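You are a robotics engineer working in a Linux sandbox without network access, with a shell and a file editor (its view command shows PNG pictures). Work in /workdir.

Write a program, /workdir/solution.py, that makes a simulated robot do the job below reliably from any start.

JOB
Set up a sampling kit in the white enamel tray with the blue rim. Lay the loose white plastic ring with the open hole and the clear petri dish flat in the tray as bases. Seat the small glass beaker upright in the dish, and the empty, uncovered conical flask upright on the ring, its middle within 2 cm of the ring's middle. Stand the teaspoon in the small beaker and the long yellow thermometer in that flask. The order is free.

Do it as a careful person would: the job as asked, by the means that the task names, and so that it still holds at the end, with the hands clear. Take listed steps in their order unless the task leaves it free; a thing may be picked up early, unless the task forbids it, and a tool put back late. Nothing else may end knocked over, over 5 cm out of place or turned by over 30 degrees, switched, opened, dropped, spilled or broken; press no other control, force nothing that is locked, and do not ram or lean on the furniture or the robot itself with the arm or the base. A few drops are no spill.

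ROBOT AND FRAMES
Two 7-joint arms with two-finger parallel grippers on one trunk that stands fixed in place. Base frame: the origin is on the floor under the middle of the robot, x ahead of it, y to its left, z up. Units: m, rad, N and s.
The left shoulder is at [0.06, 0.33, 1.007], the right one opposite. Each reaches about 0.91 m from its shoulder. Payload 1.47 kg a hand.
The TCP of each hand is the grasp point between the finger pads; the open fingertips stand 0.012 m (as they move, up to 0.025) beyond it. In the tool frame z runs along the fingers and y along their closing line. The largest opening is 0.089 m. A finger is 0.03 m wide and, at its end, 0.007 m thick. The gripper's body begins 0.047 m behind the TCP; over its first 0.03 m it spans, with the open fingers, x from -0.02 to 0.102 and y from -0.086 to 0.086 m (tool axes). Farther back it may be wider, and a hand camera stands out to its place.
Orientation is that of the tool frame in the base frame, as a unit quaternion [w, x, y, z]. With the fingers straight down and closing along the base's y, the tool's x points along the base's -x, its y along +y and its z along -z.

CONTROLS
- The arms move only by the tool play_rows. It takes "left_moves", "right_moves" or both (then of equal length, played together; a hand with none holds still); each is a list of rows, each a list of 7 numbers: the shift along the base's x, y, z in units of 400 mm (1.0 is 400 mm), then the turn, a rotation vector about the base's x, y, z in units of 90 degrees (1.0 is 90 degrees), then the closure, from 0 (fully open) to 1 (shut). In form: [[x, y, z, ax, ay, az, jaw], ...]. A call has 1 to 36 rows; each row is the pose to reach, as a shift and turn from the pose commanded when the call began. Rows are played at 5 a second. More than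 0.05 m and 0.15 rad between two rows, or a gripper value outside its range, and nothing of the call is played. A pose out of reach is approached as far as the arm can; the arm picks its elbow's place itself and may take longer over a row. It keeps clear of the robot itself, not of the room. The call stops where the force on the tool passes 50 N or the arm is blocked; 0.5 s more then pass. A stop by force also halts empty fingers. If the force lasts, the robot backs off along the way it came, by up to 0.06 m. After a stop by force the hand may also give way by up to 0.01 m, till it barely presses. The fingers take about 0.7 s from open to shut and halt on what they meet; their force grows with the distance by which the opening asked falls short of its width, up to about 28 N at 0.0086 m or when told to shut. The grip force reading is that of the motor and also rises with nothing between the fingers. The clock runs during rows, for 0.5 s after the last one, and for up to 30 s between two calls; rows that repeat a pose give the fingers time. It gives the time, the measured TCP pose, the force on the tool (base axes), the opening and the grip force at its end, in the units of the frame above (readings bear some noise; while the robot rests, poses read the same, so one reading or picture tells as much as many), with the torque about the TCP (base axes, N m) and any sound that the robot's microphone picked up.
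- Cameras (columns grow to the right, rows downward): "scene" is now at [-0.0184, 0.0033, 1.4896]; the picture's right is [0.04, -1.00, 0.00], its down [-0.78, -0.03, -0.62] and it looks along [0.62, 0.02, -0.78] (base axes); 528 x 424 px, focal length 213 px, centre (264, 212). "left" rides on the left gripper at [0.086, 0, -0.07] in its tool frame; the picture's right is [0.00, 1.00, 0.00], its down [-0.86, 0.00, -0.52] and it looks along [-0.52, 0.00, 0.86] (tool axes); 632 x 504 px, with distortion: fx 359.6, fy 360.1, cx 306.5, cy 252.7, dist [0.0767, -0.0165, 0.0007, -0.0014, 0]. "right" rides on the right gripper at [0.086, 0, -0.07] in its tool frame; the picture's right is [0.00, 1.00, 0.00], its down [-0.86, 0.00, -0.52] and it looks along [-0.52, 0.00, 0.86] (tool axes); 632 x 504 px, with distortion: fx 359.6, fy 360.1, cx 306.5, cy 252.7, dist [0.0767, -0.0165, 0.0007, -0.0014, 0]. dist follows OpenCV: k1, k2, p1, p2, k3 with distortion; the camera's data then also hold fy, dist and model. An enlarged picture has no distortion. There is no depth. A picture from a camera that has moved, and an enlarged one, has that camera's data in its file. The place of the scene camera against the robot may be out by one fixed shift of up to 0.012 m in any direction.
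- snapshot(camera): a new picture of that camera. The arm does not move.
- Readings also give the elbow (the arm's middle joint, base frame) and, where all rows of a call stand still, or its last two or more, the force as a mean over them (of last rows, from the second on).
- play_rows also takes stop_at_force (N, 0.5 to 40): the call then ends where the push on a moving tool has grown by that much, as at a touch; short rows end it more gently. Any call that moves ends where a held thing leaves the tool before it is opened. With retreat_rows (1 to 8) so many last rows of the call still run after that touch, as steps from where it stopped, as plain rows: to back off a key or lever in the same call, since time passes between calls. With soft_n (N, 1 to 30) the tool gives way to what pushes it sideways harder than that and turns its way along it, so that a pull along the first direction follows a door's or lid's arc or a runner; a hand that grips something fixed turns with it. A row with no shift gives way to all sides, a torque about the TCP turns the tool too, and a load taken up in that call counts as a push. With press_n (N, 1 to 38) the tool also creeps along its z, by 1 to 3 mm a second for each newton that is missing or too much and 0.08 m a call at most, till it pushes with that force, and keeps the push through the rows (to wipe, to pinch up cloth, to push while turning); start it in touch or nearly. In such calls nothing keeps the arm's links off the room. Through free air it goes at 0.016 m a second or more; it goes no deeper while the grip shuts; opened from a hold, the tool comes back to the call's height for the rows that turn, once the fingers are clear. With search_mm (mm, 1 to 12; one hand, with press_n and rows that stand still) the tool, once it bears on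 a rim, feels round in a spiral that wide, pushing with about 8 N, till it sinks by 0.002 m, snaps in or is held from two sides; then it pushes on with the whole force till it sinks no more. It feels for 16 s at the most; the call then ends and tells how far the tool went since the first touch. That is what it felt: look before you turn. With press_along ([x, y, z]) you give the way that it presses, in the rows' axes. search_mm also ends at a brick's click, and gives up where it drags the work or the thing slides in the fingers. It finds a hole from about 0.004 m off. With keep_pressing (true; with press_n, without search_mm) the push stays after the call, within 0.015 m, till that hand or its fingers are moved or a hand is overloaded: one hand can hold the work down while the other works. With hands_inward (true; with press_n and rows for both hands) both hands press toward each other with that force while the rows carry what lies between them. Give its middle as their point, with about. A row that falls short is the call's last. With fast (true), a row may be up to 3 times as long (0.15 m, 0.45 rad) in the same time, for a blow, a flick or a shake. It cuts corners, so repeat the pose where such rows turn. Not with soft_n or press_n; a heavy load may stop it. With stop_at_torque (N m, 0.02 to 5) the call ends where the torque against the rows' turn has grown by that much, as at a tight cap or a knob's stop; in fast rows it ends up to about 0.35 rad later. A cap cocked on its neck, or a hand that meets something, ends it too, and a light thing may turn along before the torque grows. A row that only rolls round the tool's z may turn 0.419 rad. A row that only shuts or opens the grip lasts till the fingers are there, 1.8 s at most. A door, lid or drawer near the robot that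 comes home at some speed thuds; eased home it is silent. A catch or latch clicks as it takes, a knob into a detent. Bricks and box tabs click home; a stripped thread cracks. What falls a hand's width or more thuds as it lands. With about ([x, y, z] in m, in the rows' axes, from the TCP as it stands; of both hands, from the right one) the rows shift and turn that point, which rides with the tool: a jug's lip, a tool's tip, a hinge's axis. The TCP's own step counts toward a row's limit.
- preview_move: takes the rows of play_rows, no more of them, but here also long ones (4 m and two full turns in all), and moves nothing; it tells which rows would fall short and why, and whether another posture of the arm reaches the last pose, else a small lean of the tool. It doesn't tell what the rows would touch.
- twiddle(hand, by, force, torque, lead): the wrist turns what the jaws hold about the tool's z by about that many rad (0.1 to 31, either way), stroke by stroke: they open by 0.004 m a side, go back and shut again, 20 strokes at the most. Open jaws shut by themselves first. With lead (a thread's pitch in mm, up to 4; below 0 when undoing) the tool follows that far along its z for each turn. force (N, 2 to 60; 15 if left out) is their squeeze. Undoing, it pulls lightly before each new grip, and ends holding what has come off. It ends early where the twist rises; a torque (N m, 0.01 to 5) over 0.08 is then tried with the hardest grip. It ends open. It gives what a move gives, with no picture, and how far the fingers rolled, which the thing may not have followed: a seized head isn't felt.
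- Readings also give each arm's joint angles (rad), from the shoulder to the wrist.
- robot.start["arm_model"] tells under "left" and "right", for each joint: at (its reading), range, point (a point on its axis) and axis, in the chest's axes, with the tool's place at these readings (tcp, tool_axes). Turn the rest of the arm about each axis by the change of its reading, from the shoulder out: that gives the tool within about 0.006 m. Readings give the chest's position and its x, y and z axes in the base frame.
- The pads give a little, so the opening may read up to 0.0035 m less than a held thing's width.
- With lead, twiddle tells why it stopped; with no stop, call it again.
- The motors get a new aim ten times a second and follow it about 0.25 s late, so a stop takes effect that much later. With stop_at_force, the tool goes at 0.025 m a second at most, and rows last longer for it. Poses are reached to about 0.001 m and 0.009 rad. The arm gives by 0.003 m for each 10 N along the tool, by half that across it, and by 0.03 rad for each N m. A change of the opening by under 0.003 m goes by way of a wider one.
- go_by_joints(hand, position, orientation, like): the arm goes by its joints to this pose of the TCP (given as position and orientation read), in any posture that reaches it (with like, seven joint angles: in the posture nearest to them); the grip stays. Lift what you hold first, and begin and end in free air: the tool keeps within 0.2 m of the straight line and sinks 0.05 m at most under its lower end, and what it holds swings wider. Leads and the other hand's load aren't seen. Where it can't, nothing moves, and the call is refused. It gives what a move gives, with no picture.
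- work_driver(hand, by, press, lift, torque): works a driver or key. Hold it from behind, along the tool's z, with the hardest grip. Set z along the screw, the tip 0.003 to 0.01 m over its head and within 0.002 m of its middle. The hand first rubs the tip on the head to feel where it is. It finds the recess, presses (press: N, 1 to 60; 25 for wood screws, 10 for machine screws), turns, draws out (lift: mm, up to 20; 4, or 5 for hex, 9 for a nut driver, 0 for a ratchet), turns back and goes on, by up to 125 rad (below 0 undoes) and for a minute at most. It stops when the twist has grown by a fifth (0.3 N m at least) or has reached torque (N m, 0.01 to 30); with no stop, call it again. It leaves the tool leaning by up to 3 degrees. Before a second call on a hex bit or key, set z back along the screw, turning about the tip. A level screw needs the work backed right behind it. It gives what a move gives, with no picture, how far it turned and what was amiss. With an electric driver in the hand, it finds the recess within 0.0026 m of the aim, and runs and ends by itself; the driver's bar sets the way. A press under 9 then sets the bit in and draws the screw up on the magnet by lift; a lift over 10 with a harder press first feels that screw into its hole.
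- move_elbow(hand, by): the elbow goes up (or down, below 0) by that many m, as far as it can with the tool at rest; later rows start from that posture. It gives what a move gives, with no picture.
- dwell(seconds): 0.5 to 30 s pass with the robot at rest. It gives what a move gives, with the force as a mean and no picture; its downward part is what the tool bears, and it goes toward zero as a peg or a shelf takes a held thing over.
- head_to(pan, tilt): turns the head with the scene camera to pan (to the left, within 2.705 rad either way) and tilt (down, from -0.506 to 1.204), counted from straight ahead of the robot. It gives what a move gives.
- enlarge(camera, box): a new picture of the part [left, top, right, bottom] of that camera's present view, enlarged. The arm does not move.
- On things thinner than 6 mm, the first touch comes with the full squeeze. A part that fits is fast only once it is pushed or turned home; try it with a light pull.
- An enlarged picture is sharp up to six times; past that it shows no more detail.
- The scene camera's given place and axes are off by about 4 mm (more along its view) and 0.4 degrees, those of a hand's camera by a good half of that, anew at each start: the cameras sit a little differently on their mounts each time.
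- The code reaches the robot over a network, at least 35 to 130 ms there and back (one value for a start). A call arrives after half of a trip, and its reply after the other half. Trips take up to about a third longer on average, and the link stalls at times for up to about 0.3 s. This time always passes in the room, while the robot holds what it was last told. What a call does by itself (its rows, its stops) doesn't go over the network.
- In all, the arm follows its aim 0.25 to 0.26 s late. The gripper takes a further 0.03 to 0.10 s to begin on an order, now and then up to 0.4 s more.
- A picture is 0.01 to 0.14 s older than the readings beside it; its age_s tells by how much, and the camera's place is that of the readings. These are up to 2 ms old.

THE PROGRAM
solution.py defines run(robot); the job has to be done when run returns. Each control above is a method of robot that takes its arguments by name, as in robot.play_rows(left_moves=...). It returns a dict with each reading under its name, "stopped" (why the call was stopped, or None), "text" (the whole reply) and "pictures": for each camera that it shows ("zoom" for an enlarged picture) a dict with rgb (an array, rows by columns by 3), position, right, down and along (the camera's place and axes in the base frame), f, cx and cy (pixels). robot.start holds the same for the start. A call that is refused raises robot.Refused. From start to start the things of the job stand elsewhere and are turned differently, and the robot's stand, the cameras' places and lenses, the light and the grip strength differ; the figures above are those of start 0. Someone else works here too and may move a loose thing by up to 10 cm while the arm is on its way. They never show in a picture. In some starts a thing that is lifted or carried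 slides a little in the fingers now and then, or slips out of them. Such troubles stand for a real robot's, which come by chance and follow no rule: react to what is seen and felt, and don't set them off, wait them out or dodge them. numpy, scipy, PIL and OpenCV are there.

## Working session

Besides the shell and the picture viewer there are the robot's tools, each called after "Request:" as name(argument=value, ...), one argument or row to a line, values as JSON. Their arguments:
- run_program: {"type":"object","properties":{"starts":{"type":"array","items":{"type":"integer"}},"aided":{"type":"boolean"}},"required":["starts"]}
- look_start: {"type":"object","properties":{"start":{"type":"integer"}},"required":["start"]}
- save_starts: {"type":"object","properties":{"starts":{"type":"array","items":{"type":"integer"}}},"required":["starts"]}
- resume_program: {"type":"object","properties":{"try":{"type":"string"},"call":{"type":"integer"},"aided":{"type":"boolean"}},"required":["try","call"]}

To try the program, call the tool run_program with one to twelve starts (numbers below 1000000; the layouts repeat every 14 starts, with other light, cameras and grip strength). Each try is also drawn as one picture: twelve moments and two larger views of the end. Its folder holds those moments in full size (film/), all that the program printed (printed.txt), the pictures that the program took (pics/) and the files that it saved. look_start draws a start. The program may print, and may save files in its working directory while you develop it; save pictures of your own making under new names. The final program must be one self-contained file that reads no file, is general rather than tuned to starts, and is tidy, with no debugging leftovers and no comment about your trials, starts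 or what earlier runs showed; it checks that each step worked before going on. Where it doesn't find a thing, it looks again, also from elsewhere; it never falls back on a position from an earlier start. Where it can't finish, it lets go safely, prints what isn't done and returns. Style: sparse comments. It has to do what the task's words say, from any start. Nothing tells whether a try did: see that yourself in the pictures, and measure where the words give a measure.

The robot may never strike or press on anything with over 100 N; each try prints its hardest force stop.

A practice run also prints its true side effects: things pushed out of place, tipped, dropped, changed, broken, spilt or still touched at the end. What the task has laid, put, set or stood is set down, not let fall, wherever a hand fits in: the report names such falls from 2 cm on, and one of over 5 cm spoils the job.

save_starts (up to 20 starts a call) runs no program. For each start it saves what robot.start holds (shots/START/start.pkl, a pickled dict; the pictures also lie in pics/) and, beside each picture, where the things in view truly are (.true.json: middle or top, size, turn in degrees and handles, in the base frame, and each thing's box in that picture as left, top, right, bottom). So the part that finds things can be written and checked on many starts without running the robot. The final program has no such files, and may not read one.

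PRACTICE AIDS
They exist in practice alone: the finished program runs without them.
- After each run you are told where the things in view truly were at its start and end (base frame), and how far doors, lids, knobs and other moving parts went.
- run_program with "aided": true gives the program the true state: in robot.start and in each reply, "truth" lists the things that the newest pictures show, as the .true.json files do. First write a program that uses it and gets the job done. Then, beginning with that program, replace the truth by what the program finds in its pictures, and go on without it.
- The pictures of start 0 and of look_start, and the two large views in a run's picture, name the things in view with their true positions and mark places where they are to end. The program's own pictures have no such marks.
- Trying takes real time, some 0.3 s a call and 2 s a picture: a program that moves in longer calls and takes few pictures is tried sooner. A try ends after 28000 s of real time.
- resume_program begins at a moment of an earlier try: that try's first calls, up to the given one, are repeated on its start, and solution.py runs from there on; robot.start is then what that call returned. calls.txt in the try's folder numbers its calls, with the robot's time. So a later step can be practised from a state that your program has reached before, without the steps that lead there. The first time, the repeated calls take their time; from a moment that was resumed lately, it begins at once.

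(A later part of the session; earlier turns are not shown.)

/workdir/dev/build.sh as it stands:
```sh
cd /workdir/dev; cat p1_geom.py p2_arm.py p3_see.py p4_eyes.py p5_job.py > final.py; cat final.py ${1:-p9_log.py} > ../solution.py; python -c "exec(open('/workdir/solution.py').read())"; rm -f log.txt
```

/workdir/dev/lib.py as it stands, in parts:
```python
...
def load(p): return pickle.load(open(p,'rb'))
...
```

```bash
cd /workdir/dev; cat p5_job.py
```

```text
# Where in the tray the two bases are wanted.
SPOT = {"dish": (-0.035, 0.11), "ring": (-0.035, -0.08)}
# The opening of the fingers before a grip, and the least and most that a true hold reads.
GRIP = {
    "dish": (0.026, 0.002, 0.012),
    "ring": (0.064, 0.036, 0.054),
    "beaker": (WIDE, 0.06, 0.08),
    "flask": (0.07, 0.026, 0.042),
    "spoon": (0.03, 0.001, 0.014),
    "thermometer": (0.03, 0.004, 0.013),
}
# How far from its lower end a rod is taken, the hand's tilt, and the cost.
# Near its neck the spoon's handle stands high enough to get well between the pads.
ROD_HOLDS = {
    "spoon": [(0.091, -28, 0), (0.091, -21, 0.8)],
    "thermometer": [(along, tilt, abs(along - 0.205) / 0.03 + abs(tilt) / 15)
                    for along in (0.17, 0.185, 0.205, 0.225, 0.245, 0.265) for tilt in (0, -15, 15, -30)],
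}
# The hand's tilt, the height of the hold and its cost. From the side, the pads get under the beaker's lip.
GLASS_HOLDS = {
    "beaker": [(60, 0.064, 0), (75, 0.064, 0.4), (90, 0.064, 0.8), (15, 0.07, 2), (30, 0.072, 2), (0, 0.068, 2.4)],
    "flask": [(tilt, 0.122, abs(tilt - 30) / 40) for tilt in range(0, 106, 15)],
}
# The heights over its seat at which a thing is looked at on its way down.
STATIONS = {"dish": (0.055, 0.018), "beaker": (0.075, 0.018), "spoon": (0.121, 0.06, 0.018),
            "ring": (0.055, 0.018), "flask": (0.08, 0.018), "thermometer": (0.17, 0.11, 0.018)}
# How far off its seat a thing may be let down.
SLACK = {"beaker": 0.008, "flask": 0.004, "dish": 0.0025, "ring": 0.004, None: 0.008}
# Points of the bench that each hand looks at, with its direction and tilt.
SIGHTS = {"left": (((0.55, 0.24), 0, 50), ((0.58, -0.04), -50, 56)),
          "right": (((0.55, -0.14), 0, 48), ((0.58, 0.12), 45, 58))}

# A low hold has the fingertips on the ground.
Hold = namedtuple("Hold", "pose cost low")


def tips_at(name, point, R):
    """The tool's pose that has its pads round a point and the lowest fingertip at its height."""
    sunk = fingertip(GRIP[name][0]) * -R[2, 2] + 0.015 * abs(R[2, 0])
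    return Pose(point + sunk * UP - 0.015 * R[:, 2] * [1, 1, 0], R)


def rod_holds(name, rod, ground, any_way):
    """Holds from which a rod can be stood in its vessel, or any that will move it."""
    holds, length, slope = ROD_HOLDS[name], BODY[name][-1][1], 90 - lean(rod.axis)
    if any_way:
        holds = [(along, tilt, abs(along - length / 2) / 0.03 + abs(tilt) / 15)
                 for along in np.arange(0.06, length - 0.01, 0.015) for tilt in (0, -15, 15, -30)]
    for (along, tilt, cost), side, flip in product(holds, (0, 0.007, -0.007), (1, -1)[:1 + any_way]):
        R = attitude(bearing(flip * rod.axis), tilt + flip * slope * (abs(slope) > 4))
        point = rod.foot + along * rod.axis + side * R[:, 1]
        low = point[2] < ground + 0.02
        pose = tips_at(name, np.r_[point[:2], ground if low else point[2] - 0.012], R)
        yield Hold(pose, cost + abs(side) / 0.004, low)


def round_holds(name, thing, ground):
    """Holds on the wall of a base or round a glass, turned along with it where it leans."""
    spin, level = swing(UP, thing.axis), lean(thing.axis) < 4
    yaws = np.arange(-180, 180, 15) + (0 if level else bearing(thing.axis))
    if name in SPOT:
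        low, radius = level and thing.foot[2] < ground + 0.007, 0.0425 if name == "dish" else 0.046
        for yaw, side, tilt in product(yaws, (1, -1), (0, 8)):
            R = attitude(yaw, tilt)
            pose = tips_at(name, side * radius * R[:, 1] + (ground - thing.foot[2] if low else 0.006) * UP, R)
            yield Hold(Pose(thing.foot + spin @ pose.p, spin @ R), tilt / 4, low)
    else:
        _, top, radius = BODY[name][-1]
        shifts = [(0, 0)] if lean(thing.axis) < 45 else product((0, 0.01, -0.01), (0.006, 0.013))
        for yaw, (tilt, height, cost), (higher, back) in product(yaws, GLASS_HOLDS[name], shifts):
            pose = Pose(thing.foot + (height + higher) * thing.axis, spin @ attitude(yaw, tilt))
            mouth = heading(tilt) @ [top - height - higher, radius, 0]
            if tilt < 80 or not level:
                yield Hold(backed(pose, max(mouth - PALM, back)), cost + 100 * (abs(higher) + back), False)


class Transfer:
    """Brings one thing onto or into its base, or into a pose that is given."""

    def __init__(self, eyes, name, place=None, fussy=False):
        self.eyes, self.room, self.name, self.place, self.fussy = eyes, eyes.room, name, place, fussy
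        self.base = BASE[name] if place is None else None
        self.laid = name in RODS and place is not None
        self.stations = (0.055,) if self.laid else STATIONS[name]
        self.lift = (0.055 + SAG.get(name, 0)) * UP
        self.opening, _, self.width = GRIP[name]
        self.arm, self.origin, self.grasped, self.held = None, None, None, None
        self.drop, self.trail, self.aside = None, [], np.zeros(3)

    @property
    def seat(self):
        if self.base is None:
            return self.place.foot
        return self.room.things[self.base].foot + BEARS[self.base][0] * UP + self.aside

    def placing(self, held, yaw, height=0.0):
        """The tool's pose, facing yaw, that has a held thing so high over its seat."""
        if self.laid:
            R = attitude(bearing(self.place.axis * held.axis[0]))
            return holding(held, R, Thing(self.seat + height * UP, self.place.axis))
        slant, back = {"beaker": (14, 0), "flask": (4, 0.005)}.get(self.base, (0, 0))
        axis = turn(np.radians(slant) * heading(yaw + 90)) @ UP
        R = attitude(yaw, np.degrees(np.arctan2(held.axis[0], -held.axis[2])))
        pose = holding(held, R, Thing(self.seat, axis))
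        if self.base == "beaker":
            # The fingertips dip into the middle of the mouth.
            back = np.clip((pose.p - self.seat) @ heading(yaw) + 0.001, -0.012, 0.015)
        return shifted(pose, height * axis - back * heading(yaw))

    def plan_drop(self, arm, held, state):
        """A way to the seat: the poses that lead over it, and the hand's direction there."""
        name = self.name
        skip = (name, "bench") if name in SPOT or self.laid else (name,)
        if self.base == "beaker":
            skip += (self.base,)
        load = np.vstack([body_points(name, held) @ turn([0, slip, 0]) for slip in (-0.15, 0, 0.15)])
        if name in SAG and lean(self.room.things[name].axis) < 45:
            load = np.vstack([load, load - SAG[name] * held.axis])
        options = []
        for yaw in [0] if self.laid else range(-180, 180, 15):
            over, pose = self.placing(held, yaw, self.stations[0]), self.placing(held, yaw)
            if arm.within_reach(pose) and arm.within_reach(over):
                gap = arm.hand_gap([pose, backed(pose, 0.03), over], Leg(pose, self.opening, skip))
                spin = np.linalg.norm(turn_between(state[0].R, pose.R))
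                in_the_way = (heading(yaw) @ heading(bearing(self.seat))) ** 2 * (2 if name in RODS else 1)
                if gap > 0.002:
                    options.append((arm.strain(pose) + spin / 4 + 0.01 / gap + in_the_way, yaw, over, pose))
        for _, yaw, over, pose in sorted(options, key=lambda option: option[0])[:6]:
            then = [Leg(pose, self.width, skip, None, 0.002),
                    Leg(backed(pose, 0.08), self.opening, skip, None, 0.002)]
            # A rod that is carried level may droop in the fingers.
            poses, _ = arm.route(over, state, then, self.base in MOUTH,
                                 opening=self.width, skip=(name,), load=load, margin=0.006)
            if poses:
                return poses, yaw
        return None

    def plan(self):
        """The arm and the hold that bring the thing to its seat, and the way to that hold."""
        name, thing = self.name, self.room.things[self.name]
        ground = self.room.ground(middle_of(name, thing))
        holds = rod_holds(name, thing, ground, self.laid) if name in RODS else round_holds(name, thing, ground)
        options = []
        for hold, arm in product(holds, self.eyes.arms):
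            if not arm.within_reach(hold.pose):
                continue
            held, facing = in_tool(thing, hold.pose), bearing(self.seat - arm.shoulder)
            ends = [self.placing(held, facing + off) for off in (0, 90, -90)]
            ends = [pose for pose in ends if arm.within_reach(pose)]
            leg = Leg(hold.pose, self.opening, (name, "bench") if hold.low else (name,), None, 0.002)
            gap = arm.hand_gap([backed(hold.pose, d) for d in (0, 0.02, 0.05)], leg) if ends else 0
            if gap > leg.margin:
                cost = hold.cost + arm.strain(hold.pose) + min(map(arm.strain, ends)) + 0.012 / gap
                options.append((cost + 0.5 * (self.arm is arm.other), arm, hold, held, leg))
        for _, arm, hold, held, leg in sorted(options, key=lambda option: option[0])[:30]:
            then = [leg, leg._replace(to=shifted(hold.pose, self.lift), opening=self.width)]
            poses, state = arm.route(backed(hold.pose, 0.09), then=then, opening=self.opening)
            self.drop = poses and self.plan_drop(arm, held, state)
            if self.drop:
                return arm, hold, poses
        return None

    def reach(self):
        """Brings a hand's fingers round the thing where it is now seen to be."""
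        name, eyes = self.name, self.eyes
        for _ in range(6):
            plan = self.plan()
            if plan is None and self.arm:
                self.arm.park()
                plan = self.plan()
            if plan is None:
                return None
            arm, hold, poses = plan
            arm.other.park()
            self.arm, arm.jaw = arm, 1 - self.opening / WIDE
            arm.move(poses)
            before = self.room.things[name]
            now = eyes.follow(name, [eyes.shoot(arm)])
            if apart(now.foot, before.foot) > 0.008 or now.axis @ before.axis < 0.998:
                continue
            spin = swing(before.axis, now.axis)
            pose = Pose(now.foot + spin @ (hold.pose.p - before.foot), spin @ hold.pose.R)
            arm.move([backed(pose, 0.075)])
            blocked = arm.feel((0.069 if hold.low else 0.075) * pose.R[:, 2], 0.005)
            if not blocked and eyes.still_there(name, [eyes.shoot(arm)]):
                return hold
            arm.move([backed(pose, 0.12)], 0.015)
            eyes.follow(name, [eyes.shoot(arm)])
        raise Trouble(f"the {name} does not stay put")

    def take(self, hold):
        name, arm, (opening, least, most) = self.name, self.arm, GRIP[self.name]
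        if hold.low:
            if not arm.feel(-0.014 * UP, 0.001):
                raise Trouble(f"no ground is felt at the {name}")
            if name in SPOT:
                spare = 0.002 + fingertip((least + most) / 2) - fingertip(opening)
                arm.move([shifted(arm.aim, spare * UP)])
        self.origin = self.room.things[name]
        self.grasped = self.held = in_tool(self.origin, arm.pose)
        self.width = arm.grip(0.0)
        if not least < self.width < most:
            raise Trouble(f"the {name} was missed")
        self.trail = [shifted(arm.aim, self.lift)]
        arm.move(self.trail, 0.015)
        self.check_grip()
        self.eyes.fallen.pop(name, None)

    def check_grip(self):
        if self.arm.read("opening") < GRIP[self.name][1] / 2:
            raise Slipped(f"the {self.name} has slipped out")
        if self.fussy and self.name == "spoon" and self.arm.read("opening") < 0.005:
            raise Trouble("the spoon has rolled onto its edge")

    def look(self, views):
        """Measures how the thing now sits in the fingers."""
        name, arm = self.name, self.arm
        self.check_grip()
        fit = self.eyes.in_hand(name, views, arm.pose, self.grasped, self.held)
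        if fit.score < (0.24 if name == "thermometer" else 0.14):
            raise Trouble(f"the {name} is not to be seen in the hand")
        self.room.things[name], self.held = fit.thing, in_tool(fit.thing, arm.pose)

    def in_mouth(self):
        vessel, rod = self.room.things[self.base], self.room.things[self.name]
        mouth = vessel.foot + BODY[self.base][-1][1] * UP
        along = (mouth - rod.foot)[2] / rod.axis[2]
        return along < 0 or apart(rod.foot + along * rod.axis, mouth) < MOUTH[self.base]

    def align(self, yaw, height):
        """Brings the thing over its seat by sight, and tells whether a small move did it."""
        name, arm, eyes, length = self.name, self.arm, self.eyes, BODY[self.name][-1][1]
        for _ in range(3):
            views = [eyes.shoot(arm), eyes.overview(self.seat + (height + length) / 2 * UP, max(0.2, 0.8 * length))]
            self.look(views[1:] if name == "spoon" else views)
            if self.base:
                eyes.follow(self.base, views, 0.006 * (height < self.stations[0]))
            pose = self.placing(self.held, yaw, height)
            miss = apart(self.room.things[name].foot, in_room(self.held, pose).foot)
            if miss > 0.03 or (self.base in MOUTH and not self.in_mouth()):
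                return False
            arm.move([pose], 0.008, 0.03)
            if miss < SLACK[self.base]:
                return True
        return miss < 2 * SLACK[self.base]

    def lower(self, yaw):
        """Lowers the thing station by station, and tells whether it has come to bear on its seat."""
        arm, last = self.arm, self.stations[-1]
        if self.laid:
            return arm.feel(-(last + 0.015) * UP, 0.002, 2.0)
        for height, lower in zip(self.stations, self.stations[1:]):
            if not self.align(yaw, height):
                return False
            if arm.feel(self.placing(self.held, yaw, lower).p - arm.aim.p, 0.004, 2.0):
                return False
        if not self.align(yaw, last):
            return False
        way = self.placing(self.held, yaw).p - arm.aim.p
        touched = arm.feel(way + 0.03 * unit(way), 0.001, 2.0)
        if touched and self.base == "dish":
            # A small circle nudges the light dish to the middle under the beaker.
            middle = shifted(arm.aim, 0.002 * UP)
            arm.play([middle, *(shifted(middle, 0.003 * heading(a)) for a in range(0, 391, 30)), middle])
            touched = arm.feel(-0.015 * UP, 0.001, 2.0)
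        above = (in_room(self.held, arm.pose).foot - self.seat)[2]
        return touched and above < (0.012 if self.name in RODS else 0.006)

    def put(self):
        name, arm, eyes = self.name, self.arm, self.eyes
        if self.base in MOUTH:
            eyes.offered.add(name)
        for attempt, aside in enumerate((0, 0, *(0.004 * heading(45 + 90 * k) for k in (0, 2, 1, 3)))):
            self.aside = aside
            drop = self.plan_drop(arm, self.held, (arm.pose, arm.joints))
            if drop is None and attempt:
                raise Trouble(f"there is no way on with the {name}")
            poses, yaw = drop or self.drop
            arm.move(poses, 0.03, 0.1)
            self.trail += poses
            if self.lower(yaw):
                break
            thing = in_room(self.held, arm.pose)
            rise = self.seat[2] + self.stations[0] + 0.01 - thing.foot[2]
            way = thing.axis / thing.axis[2] if self.base in MOUTH else UP
            self.trail.append(shifted(arm.aim, max(rise, 0.005) * way))
            arm.move(self.trail[-1:], 0.008)
        else:
            raise Trouble(f"the {name} does not go onto its seat")
        self.room.things[name], self.trail = in_room(self.held, arm.pose), []
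        arm.grip(0.018 if self.base == "beaker" else self.opening)
        arm.move([backed(arm.aim, 0.09)], 0.012)
        views = [eyes.shoot(arm), eyes.overview(middle_of(name, self.room.things[name]))]
        if self.base not in MOUTH:
            eyes.follow(name, views)
        elif not eyes.stands_in(name, views):
            raise Trouble(f"the {name} is not to be seen in the {self.base}")
        if name == "beaker":
            eyes.check_beaker(views)

    def put_back(self):
        """Sets the thing down where it was taken from, by the way that it came."""
        arm = self.arm
        over = holding(self.held, self.trail[0].R, self.origin._replace(foot=self.origin.foot + self.lift))
        self.eyes.offered.discard(self.name)
        arm.play(arm.rows(self.trail[:0:-1] + [over], 0.015, 0.07))
        if not arm.feel((self.room.bench - arm.aim.p[2]) * UP, 0.002, 2.0):
            raise Trouble(f"nothing is felt under the {self.name}")
        self.room.things[self.name] = in_room(self.held, arm.pose)

    def withdraw(self):
        arm = self.arm
        arm.grip(self.opening)
        arm.move([shifted(arm.aim, 0.08 * unit(UP - arm.aim.R[:, 2]))], 0.012)

    def carry(self, hold):
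        try:
            self.take(hold)
            self.put()
        except Trouble as trouble:
            if self.trail and not isinstance(trouble, Slipped):
                self.put_back()
            raise

    def run(self):
        """Tells whether any arm could bring the thing there."""
        try:
            hold = self.reach()
            if hold:
                self.carry(hold)
        except Trouble as trouble:
            if self.trail:
                reach = 0.13 if isinstance(trouble, Slipped) else 0.04
                self.eyes.fallen[self.name] = middle_of(self.name, in_room(self.held, self.arm.pose)), reach
            if self.arm:
                self.withdraw()
            raise
        if self.arm:
            self.arm.park()
        return hold is not None


class Job:
    def __init__(self, link):
        self.room = Room()
        left, right = self.arms = [Arm(link, side, self.room) for side in ("left", "right")]
        left.other, right.other = right, left
        self.eyes = Eyes(link, self.room, self.arms)
        self.surveys, self.spots, self.tries = 0, {}, dict.fromkeys(ORDER, 0)

    def unfold(self):
        for arm in self.arms:
            aside = Pose(arm.shoulder + [0.3, -0.03 * arm.outward, 0.245], attitude(-150 * arm.outward))
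            arm.move([aside, arm.home])

    def view_from(self, arm, pose):
        """The view from a hand at a pose, or none where there is no way there."""
        poses, _ = arm.route(pose)
        if poses is None:
            return []
        arm.move(poses)
        return [self.eyes.shoot(arm)]

    def survey(self):
        """Looks the bench over with both hands, each time from other places."""
        room, eyes, views = self.room, self.eyes, []
        swerve = (0, 1, -1, 0.5, -0.5)[self.surveys % 5]
        self.surveys += 1
        for arm in self.arms:
            arm.park()
        for arm in self.arms:
            arm.jaw = 0.0
            for (x, y), yaw, tilt in SIGHTS[arm.side]:
                point = np.array([x - 0.03 * abs(swerve), y + 0.04 * swerve, room.bench])
                views += self.view_from(arm, looking_at(point, yaw + 15 * swerve, tilt, 0.52))
            arm.park()
        eyes.take_bearings(views)
        views.append(eyes.overview(room.tray.p + 0.08 * UP, 0.28))
        views += [eyes.overview(room.things[name].foot + 0.08 * UP, 0.125) for name in MOUTH if self.done(name)]
        views += [eyes.overview(room.resting(None, place) + 0.03 * UP) for place, _ in eyes.fallen.values()]
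        eyes.survey(views)
        for name in RODS:
            if name in eyes.offered and name not in room.things and BASE[name] in room.things:
                self.look_into(name)

    def look_into(self, name):
        """Looks for a rod in its vessel from near by, from one side after another."""
        length = BODY[name][-1][1]
        point = self.room.things[BASE[name]].foot + length / 2 * UP
        for arm in sorted(self.arms, key=lambda arm: apart(arm.shoulder, point)):
            for yaw in bearing(point - arm.shoulder) - arm.outward * np.array([60, 0, -60]):
                if name not in self.room.things:
                    views = self.view_from(arm, looking_at(point, yaw, 75, 0.16 + length))
                    if views:
                        self.eyes.stands_in(name, views + [self.eyes.overview(point)])
            arm.park()

    def done(self, name):
        room = self.room
        thing = room.things.get(name)
        if thing is None:
            return False
        if name in SPOT:
            return lean(thing.axis) < 4 and room.from_rim(thing.foot) < -BODY[name][0][2] - 0.02
        if not self.done(BASE[name]):
            return False
        offset = apart(middle_of(name, thing), room.things[BASE[name]].foot)
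        if name in RODS:
            return lean(thing.axis) < 50 and offset < 0.035
        return lean(thing.axis) < 4 and offset < 0.012

    def set_right(self, name):
        """Whether a thing is done; a bare base that lies far off its spot gets another try."""
        if not self.done(name):
            return False
        if name not in SPOT or self.tries[name] > 3 or any(self.done(top) for top in MOUTH if BASE[top] == name):
            return True
        return name in self.spots and apart(self.room.things[name].foot, self.spots[name].foot) < 0.03

    def free_spot(self, name, wish, in_tray):
        """The place near a wished one where a thing has room to stand."""
        room = self.room
        places = room.resting(None, patch(wish[:2], 0.2, 0.005))
        free = room.gap(places + 0.008 * UP, (name, "bench")) - BODY[name][0][2]
        allowed = (free > 0.003) & (places[:, 0] > WORK_AREA[0][0] + 0.08)
        if in_tray:
            allowed &= room.from_rim(places) < 0
        cost = np.linalg.norm((places - wish)[:, :2], axis=1) + 4 * np.maximum(0.02 - free, 0)
        return Thing(places[np.argmin(cost + 9 * ~allowed)], UP)

    def free_bed(self, name, wish):
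        """The pose near a wished place in which a rod lies free for the hand."""
        room, beds = self.room, []
        for place, yaw in product(room.resting(None, patch(wish[:2], (0.1, 0.25), 0.025)), range(-90, 91, 30)):
            rod = Thing(place + LYING[name][0] * UP - BODY[name][-1][1] / 2 * heading(yaw), heading(yaw))
            pose = next(rod_holds(name, rod, place[2], False)).pose
            points = np.vstack([body_points(name, rod), pose.p + hand_points(GRIP[name][0]) @ pose.R.T])
            gap = min(room.gap(points, (name, "bench")).min(), rod.foot[0] - WORK_AREA[0][0])
            beds.append((apart(place, wish) + abs(yaw) / 600 + 30 * max(0.02 - gap, 0), rod))
        return min(beds, key=lambda bed: bed[0])[1]

    def step(self, name):
        """Brings a thing to its place, or else to where it is easier to take."""
        tray, middle = self.room.tray, np.array([0.5, 0.0, self.room.bench])
        self.tries[name] += 1
        if name in SPOT:
            self.spots[name] = self.free_spot(name, tray.p + tray.R @ np.r_[SPOT[name], 0], True)
        if Transfer(self.eyes, name, self.spots.get(name), self.tries[name] < 4).run():
            return
        place = self.free_bed(name, (tray.p + middle) / 2) if name in RODS else self.free_spot(name, middle, False)
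        if not Transfer(self.eyes, name, place).run():
            self.tries[name] += 2
            raise Trouble(f"no arm can bring the {name} to its place")

    def next_step(self):
        """The first thing that can be placed now; one that keeps failing waits for the others."""
        ready = [name for name in ORDER if name in self.room.things and not self.set_right(name)
                 and (name in SPOT or self.set_right(BASE[name])) and self.tries[name] < 10]
        return min(ready, key=lambda name: self.tries[name] // 5, default=None)

    def make_round(self):
        """Takes step after step, until none is left or a thing that was placed seems amiss."""
        placed = set()
        while (name := self.next_step()) and name not in placed:
            placed.update(filter(self.set_right, ORDER))
            self.step(name)

    def work(self):
        self.unfold()
        for _ in range(12):
            try:
                for _ in range(4):
                    self.survey()
                    if all(name in self.room.things for name in ORDER):
                        break
                if all(map(self.done, ORDER)):
                    return
                if not self.next_step():
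                    break
                self.make_round()
            except Trouble as trouble:
                print("Looking again:", trouble)
        for arm in self.arms:
            with suppress(Trouble):
                arm.park()
        print("Not done:", ", ".join(name for name in ORDER if not self.done(name)))


def run(robot):
    Job(Link(robot)).work()
```

```bash
cd /workdir/dev; cat lib.py; cat ed.py; cat lg.sh; cat t62.py; cat v2.py; cat vp.py; cat t61.py; ls /workdir; ls /workdir/runs 2>/dev/null | tail
```

```text
import pickle,json,time,glob,sys
for _f in ('p1_geom.py','p2_arm.py','p3_see.py','p4_eyes.py'): exec(open('/workdir/dev/'+_f).read())
from mont import mont
np.set_printoptions(precision=4,suppress=True,linewidth=170)
def load(p): return pickle.load(open(p,'rb'))
def pose_of(read,h):
    w,x,y,z=read[h+'_orientation']; return Pose(np.array(read[h+'_position']),Rotation.from_quat([x,y,z,w]).as_matrix())
def overlay(view,draws,scale=1,im=None,col=(0,0,255)):
    if im is None: im=cv2.resize(view.rgb[:,:,::-1],None,fx=scale,fy=scale,interpolation=cv2.INTER_CUBIC)
    for draw in draws:
        for s in draw(view.eye):
            px,_=view.pixels(s.points[0])
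            for u,v in px:
                if abs(u)<5000 and abs(v)<5000: cv2.circle(im,(int(round((u+.5)*scale-.5)),int(round((v+.5)*scale-.5))),1,col,-1)
    return im
NAMES={'ring':'bath ring','dish':'petri dish','beaker':'small beaker','flask':'conical flask','spoon':'teaspoon','thermometer':'lab thermometer','large beaker':'large beaker','eyewash':'eyewash dust cap'}
import os
_src=open('/workdir/dev/p4_true.py').read(); exec(_src[_src.index('def true_thing'):_src.index('class Eyes')])
def shot(f):
    d=load(f); d['pic']['rgb']=cv2.imdecode(d['pic']['rgb'],1); d['file']=f; return d
def mounts(run):
    c=run+'/fault2.cache'
    if not os.path.exists(c):
        ds=[shot(f) for f in sorted(glob.glob(run+'/[0-9]*.pkl'))[:9]]; out={}
        for h in('left','right'):
            out[h]=np.mean([camera_fault(View(d['pic']),finger_strokes(pose_of(d['read'],h),d['read'][h+'_opening']),0.003) for d in ds if d['side']==h and d['read'][h+'_opening']>0.085][:3],0)
        vs=[view_of(d,out) for d in ds if d['tag']=='survey 1' and d['side']!='scene']
        tray,sl=find_slants(vs,find_tray(vs,[0.85])[0])
        for h in sl: out[h]=out[h]+sl[h]
        z=[shot(f'{run}/{int(l.split()[0]):03d}.pkl') for l in open(run+'/log.txt') if ' enlarge ' in l and 'survey' in l]; z=sorted(z[::-1],key=lambda d:round(d['pic']['f'],-2))[:1]
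        if z: out['scene']=camera_fault(View(z[0]['pic']),draw_tray(tray[None,:3],tray[3:],('blue','dark'))(None),0.01,0.006)
        out['tray']=tray
        pickle.dump(out,open(c,'wb'))
    return load(c)
def view_of(d,faults=None):
    v=View(d['pic'],d['side']); v.correct((faults or mounts(os.path.dirname(d['file']))).get(d['side'],np.zeros(6)))
    LINK.reading.update(d['read'])
    for arm in ARMS:
        for part in arm.outline(): v.hide(part)
    return v
def true_room(T):
    room=Room(); room.bench=0.85
    t=T['enamel tray']; room.tray=Pose(np.r_[(t.get('centre') or t['top'])[:2],0.85],np.eye(3))
    e=np.r_[T['eyewash dust cap']['centre'][:2],0.85]
    room.screen=Pose(np.array([0.6,e[1]-0.155+0.003,0.85]),np.eye(3))
    room.things['eyewash']=Thing(e,UP); room.things['eyewash lever']=Thing(e+[-0.02,0.035,0],UP)
    room.things['large beaker']=Thing(room.tray.p+[0.249,-0.152,0],UP)
    for n,k in NAMES.items():
        if k in T and n in ORDER: room.things[n]=true_thing(n,T[k])
    return room
def err(name,thing,T):
    return (middle_of(name,thing)-T[NAMES[name]]['centre'])*1000
def index(pattern):
    out=[]
    for run in sorted(glob.glob('/workdir/runs/'+pattern)):
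        for l in open(run+'/log.txt'):
            w=l.split('|')[0].split()
            if len(w)>3 and w[2] in('snapshot','enlarge'): out.append((f'{run}/{int(w[0]):03d}.pkl',' '.join(w[4:])))
    return out

def logged_room(d):
    room=Room(); room.bench,t,sc=d['room']; room.tray=t and Pose(*t); room.screen=sc and Pose(*sc); room.things={k:Thing(*v) for k,v in d['things'].items()}; return room
def mm(v): return '['+' '.join('%.0f'%x for x in v)+']'

class _R:
    Refused=KeyError; start=load('/workdir/shots/0/start.pkl')
LINK=Link(_R); ARMS=[Arm(LINK,h,Room()) for h in('left','right')]
exec(open('/workdir/dev/p5_job.py').read())
def setup(f):
    d=shot('/workdir/runs/'+f+'.pkl'); room=logged_room(d)
    class R: start=load('/workdir/shots/0/start.pkl')
    job=Job(Link(R)); job.room.__dict__.update(room.__dict__); job.arms[0].link.reading.update(d['read'])
    for a in job.arms: a.aim=a.pose
    return job,d
def sub(path, old, new):
    s=open(path).read(); assert s.count(old)==1,(path,old,s.count(old)); open(path,'w').write(s.replace(old,new))
G,A,S,E,J,L='p1_geom.py','p2_arm.py','p3_see.py','p4_eyes.py','p5_job.py','p9_log.py'
# lg.sh run range [width] [grep]
sed -n "$2" /workdir/runs/$1/log.txt | grep -E "${4:-.}" | sed 's/ F \[[^]]*\]//; s/snapshot //; s/  */ /g; s/, /,/g' | cut -c1-${3:-200}
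from lib import *
import itertools
# collect lying cases with their true poses
cases=[]
for run in ['021_start64','022_start53','022_start54','022_start56','022_start59']:
    idx=[(f,t) for f,t in index(run) if t.startswith('survey')]
    groups=[(tag,[f for f,_ in g]) for tag,g in itertools.groupby(idx,key=lambda x:x[1])]; seen=[]
    for tag,fs in groups[1:]:
        T=load(fs[-1])['truth']
        for name in MOUTH:
            t=T[NAMES[name]]
            if not 45<t['tilt']<135 or t['centre'][2]<0.8 or sum(np.abs(np.array(t['centre'])-c).max()<0.003 for c in seen)>1: continue
            seen.append(np.array(t['centre'])); vs=[view_of(shot(f)) for f in fs]; L=BODY[name][-1][1]
            ax=directions([t['tilt']],0.5); sc=match(vs,drawing(name,np.array(t['centre'])-L/2*ax,ax,lifted=True),0.002)
            k=np.argmax(sc); opp=np.where(ax@ax[k]<-0.5,sc,-1); j=np.argmax(opp)
            print(run,tag,name,t['centre'],t['tilt'],t['yaw'],'%.0f %.2f | %.0f %.2f'%(bearing(ax[k]),sc[k],bearing(ax[j]),sc[j]),flush=True)
            cases.append(dict(run=run,tag=tag,name=name,fs=fs,first=groups[0][1],centre=np.array(t['centre']),axis=ax[k],other=ax[j]))
pickle.dump(cases,open('lying.pkl','wb'))
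from lib import *
import itertools
# crops round a thing in chosen pictures
def crop(d,name,half=0.1,size=330):
    v=view_of(d); c=np.array(d['truth'][NAMES[name]]['centre']); px,dep=v.pixels(c); h=half*v.focal[0]/dep; k=size/(2*h)
    if not v.shows(c): return None
    im=cv2.warpAffine(v.rgb,np.array([[k,0,size/2-k*px[0]],[0,k,size/2-k*px[1]]]),(size,size),flags=cv2.INTER_CUBIC)
    cv2.putText(im,d['file'][-10:-4]+' '+d['side'][0]+' '+d['tag'],(3,14),0,0.5,(0,0,255),1); return im
if __name__=='__main__':
  name=sys.argv[1]; ims=[]
  for run in sys.argv[3:]:
    idx=index(run); n=0
    for f,t in idx:
        if t.startswith('survey') or t=='ready '+name:
            d=shot(f)
            if 45<d['truth'][NAMES[name]]['tilt']<135:
                im=crop(d,name)
                if im is not None and n<int(sys.argv[2]): ims.append(im); n+=1
            if n>=int(sys.argv[2]): break
    ims+= [np.zeros((330,330,3),np.uint8)]*(int(sys.argv[2])-n)
  mont(ims,int(sys.argv[2]),'/workdir/pics/a.png',1)
import sys,glob,pickle,cv2,numpy as np
from mont import mont
# vp.py run scale cols tagword...
run=glob.glob('/workdir/runs/'+sys.argv[1])[0]; ims=[]
for f in sorted(glob.glob(run+'/[0-9]*.pkl')):
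    d=pickle.load(open(f,'rb'))
    if any(w in d['tag'] or w==f[-7:-4] for w in sys.argv[4:]):
        im=cv2.imdecode(d['pic']['rgb'],1)[:,:,::-1].copy()
        cv2.putText(im,f[-7:-4]+' '+d['side'][0]+' '+d['tag'],(5,20),0,0.6,(0,0,255),2); ims.append(im)
mont(ims,int(sys.argv[3]),'/workdir/pics/a.png',float(sys.argv[2]))
from lib import *
import itertools
name=sys.argv[1]; reach=float(sys.argv[2])
for run in sys.argv[3:]:
  for run in sorted(glob.glob('/workdir/runs/'+run)):
    run=os.path.basename(run); idx=[(f,t) for f,t in index(run) if t.startswith('survey')]
    groups=[(tag,[f for f,_ in g]) for tag,g in itertools.groupby(idx,key=lambda x:x[1])]
    for tag,fs in groups[1:3]:
        ds=[shot(f) for f in fs]; T=ds[-1]['truth']; t=T[NAMES[name]]
        if t['tilt']<4: continue
        vs=[view_of(d) for d in ds]; room=logged_room(ds[-1]); room.things.pop(name,None); eyes=Eyes(None,room,[]); t0=time.process_time()
        old=[shot(f) for f in groups[0][1]]; old=[view_of(d).opposed() for d in [d for d in old if d['side']!='scene']+old[-1:]]; vs=vs[:5]+old
        f=eyes.askew(name,vs,np.array(t['centre'])+[0.03,-0.02,0],reach)
        print(run[-2:],tag,t['centre'],t['tilt'],'%.2f'%f.score,mm(err(name,f.thing,T)),'lean %.0f'%lean(f.thing.axis),' '.join('%.2f'%match([v],drawing(name,f.thing.foot[None],f.thing.axis[None],lifted=True))[0] for v in vs),'%.0fs'%(time.process_time()-t0),flush=True)
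dev
pics
runs
shots
solution.py
start0
021_start59
021_start60
021_start61
021_start62
021_start63
021_start64
022_start53
022_start54
022_start56
022_start59
```

```bash
cd /workdir/dev; export OMP_NUM_THREADS=1; sh build.sh /dev/null; python - <<'E'
import pickle,numpy as np
np.set_printoptions(precision=3,suppress=True)
for i,c in enumerate(pickle.load(open('lying.pkl','rb'))):
    b=lambda v:np.degrees(np.arctan2(v[1],v[0]))
    print(i,c['run'],c['tag'],c['name'],c['centre'],'tilt %.0f'%np.degrees(np.arccos(c['axis'][2])),'%.0f %.0f'%(b(c['axis']),b(c['other'])),len(c['fs']))
E
python v2.py beaker 6 022_start53 022_start54 022_start56 022_start59
```

```text
0 021_start64 survey 2 flask [0.565 0.049 0.903] tilt 80 85 -67 6
1 021_start64 survey 3 flask [0.565 0.049 0.903] tilt 80 85 -70 6
2 022_start53 survey 2 beaker [0.373 0.297 0.89 ] tilt 88 94 -87 6
3 022_start54 survey 2 beaker [0.422 0.288 0.89 ] tilt 88 -69 120 6
4 022_start54 survey 3 beaker [0.427 0.284 0.89 ] tilt 88 -76 104 6
5 022_start54 survey 4 flask [0.571 0.22  0.886] tilt 97 58 -88 7
6 022_start54 survey 5 flask [0.571 0.22  0.886] tilt 97 58 -87 7
7 022_start54 survey 6 flask [0.577 0.214 0.887] tilt 97 72 -112 7
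8 022_start54 survey 7 flask [0.577 0.196 0.887] tilt 97 70 -87 7
9 022_start54 survey 8 flask [0.577 0.196 0.887] tilt 97 75 -119 7
10 022_start56 survey 2 beaker [0.482 0.192 0.89 ] tilt 88 116 -66 6
11 022_start56 survey 3 beaker [0.478 0.197 0.891] tilt 88 114 -69 6
12 022_start56 survey 4 beaker [0.475 0.201 0.89 ] tilt 88 111 -70 6
13 022_start56 survey 5 beaker [0.478 0.2   0.891] tilt 88 108 -74 6
14 022_start56 survey 6 flask [ 0.541 -0.014  0.88 ] tilt 99 82 -96 7
15 022_start56 survey 7 flask [0.542 0.029 0.899] tilt 84 82 -119 7
16 022_start59 survey 2 beaker [ 0.603 -0.058  0.887] tilt 88 16 -163 6
17 022_start59 survey 4 flask [0.636 0.043 0.898] tilt 85 64 -90 7
18 022_start59 survey 5 flask [0.636 0.043 0.898] tilt 85 64 -91 7
19 022_start59 survey 9 flask [0.636 0.028 0.88 ] tilt 99 69 -77 7
20 022_start59 survey 10 flask [0.666 0.022 0.88 ] tilt 99 66 -76 7
21 022_start59 survey 11 flask [0.666 0.022 0.88 ] tilt 99 66 -76 7
```

View /workdir/pics/a.png

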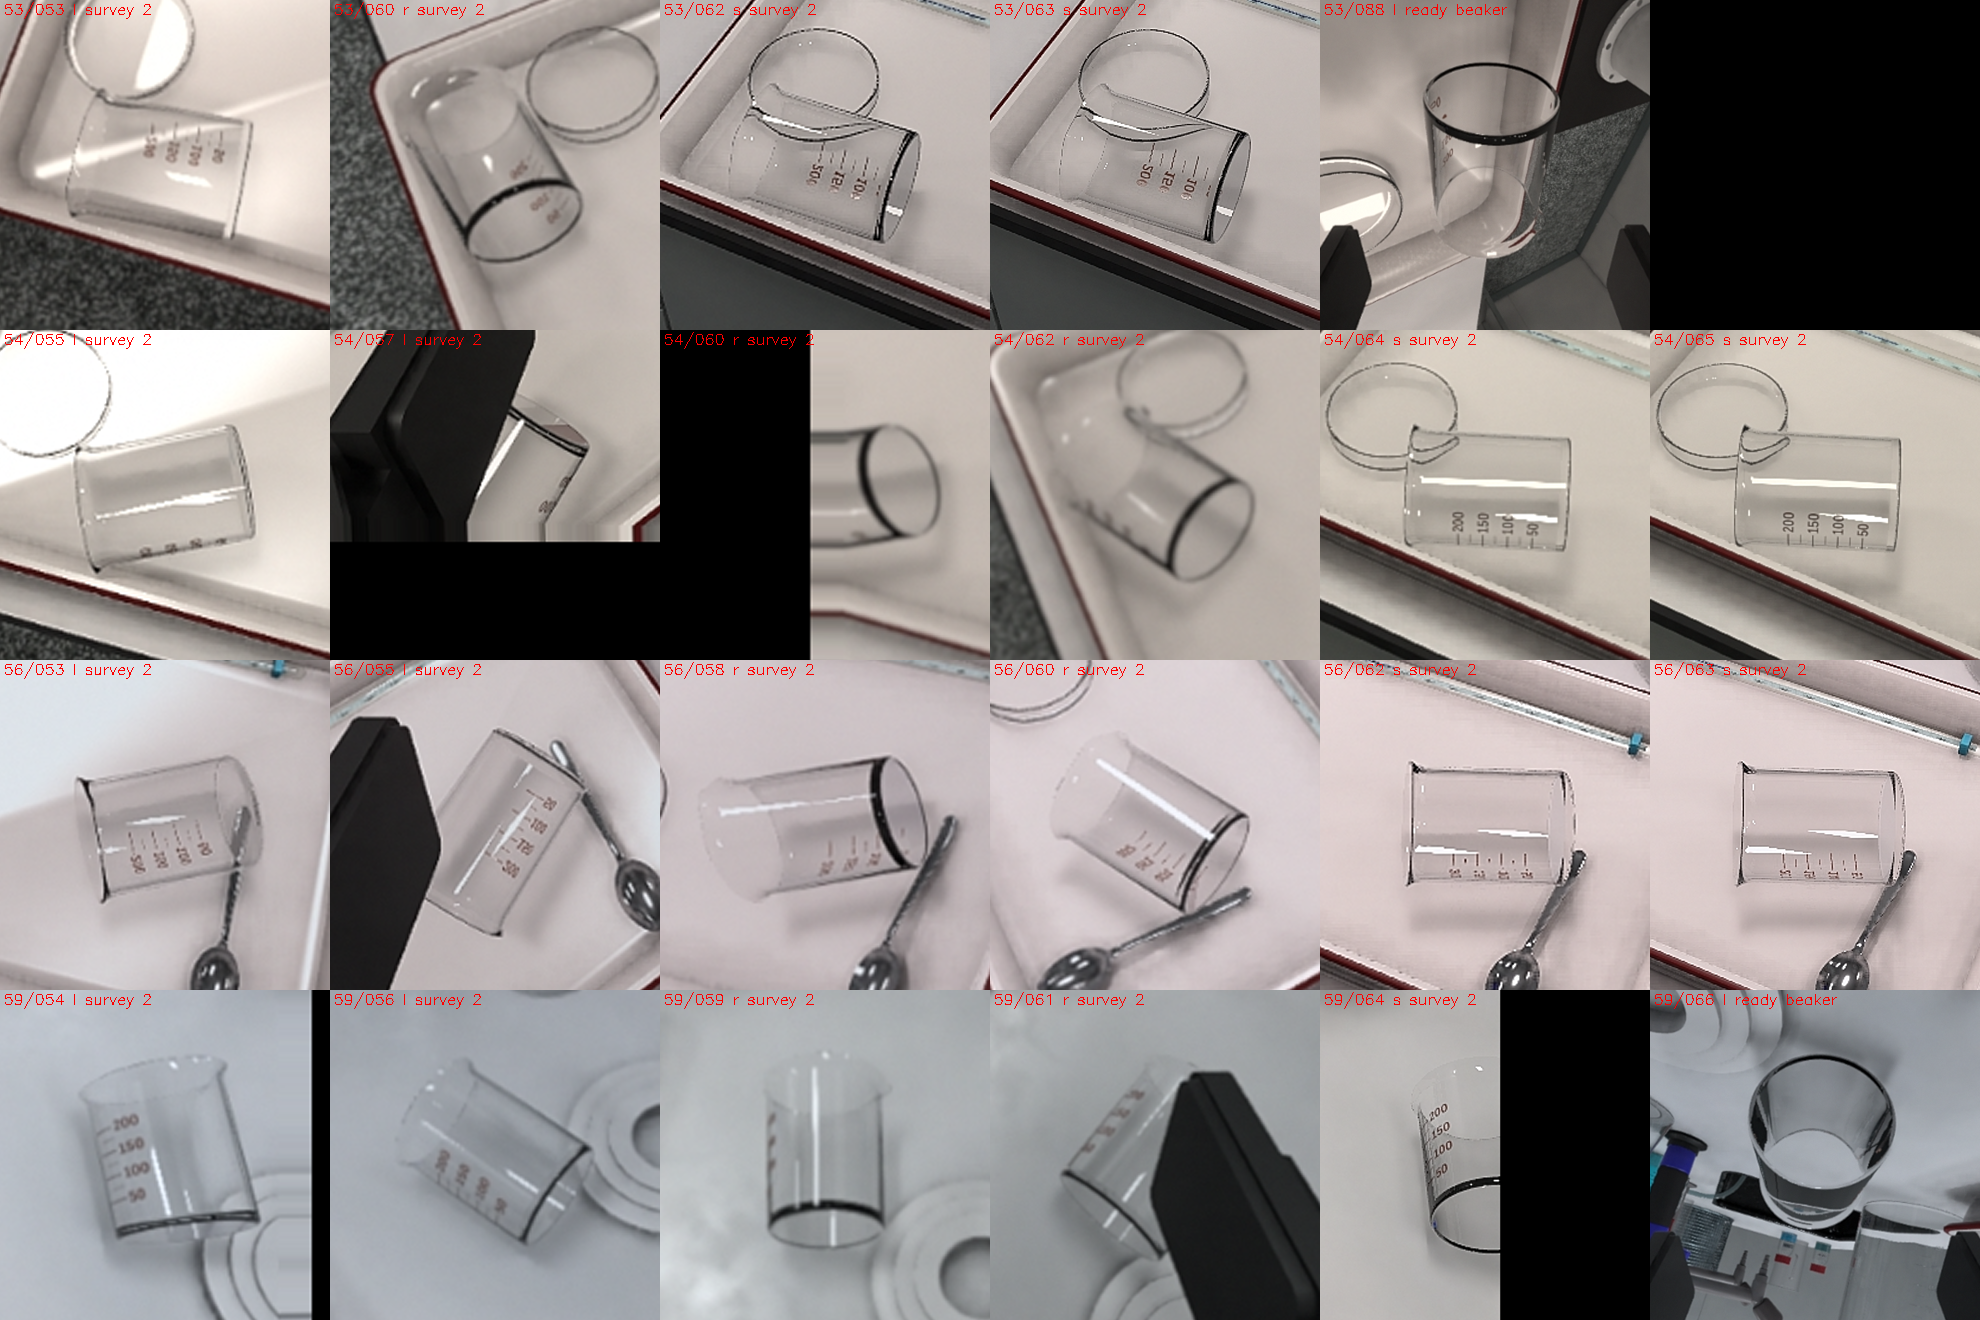

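```bash
cd /workdir/dev; export OMP_NUM_THREADS=1; python v2.py flask 6 021_start64 022_start54 022_start56 022_start59
```

```text
(no output)
```

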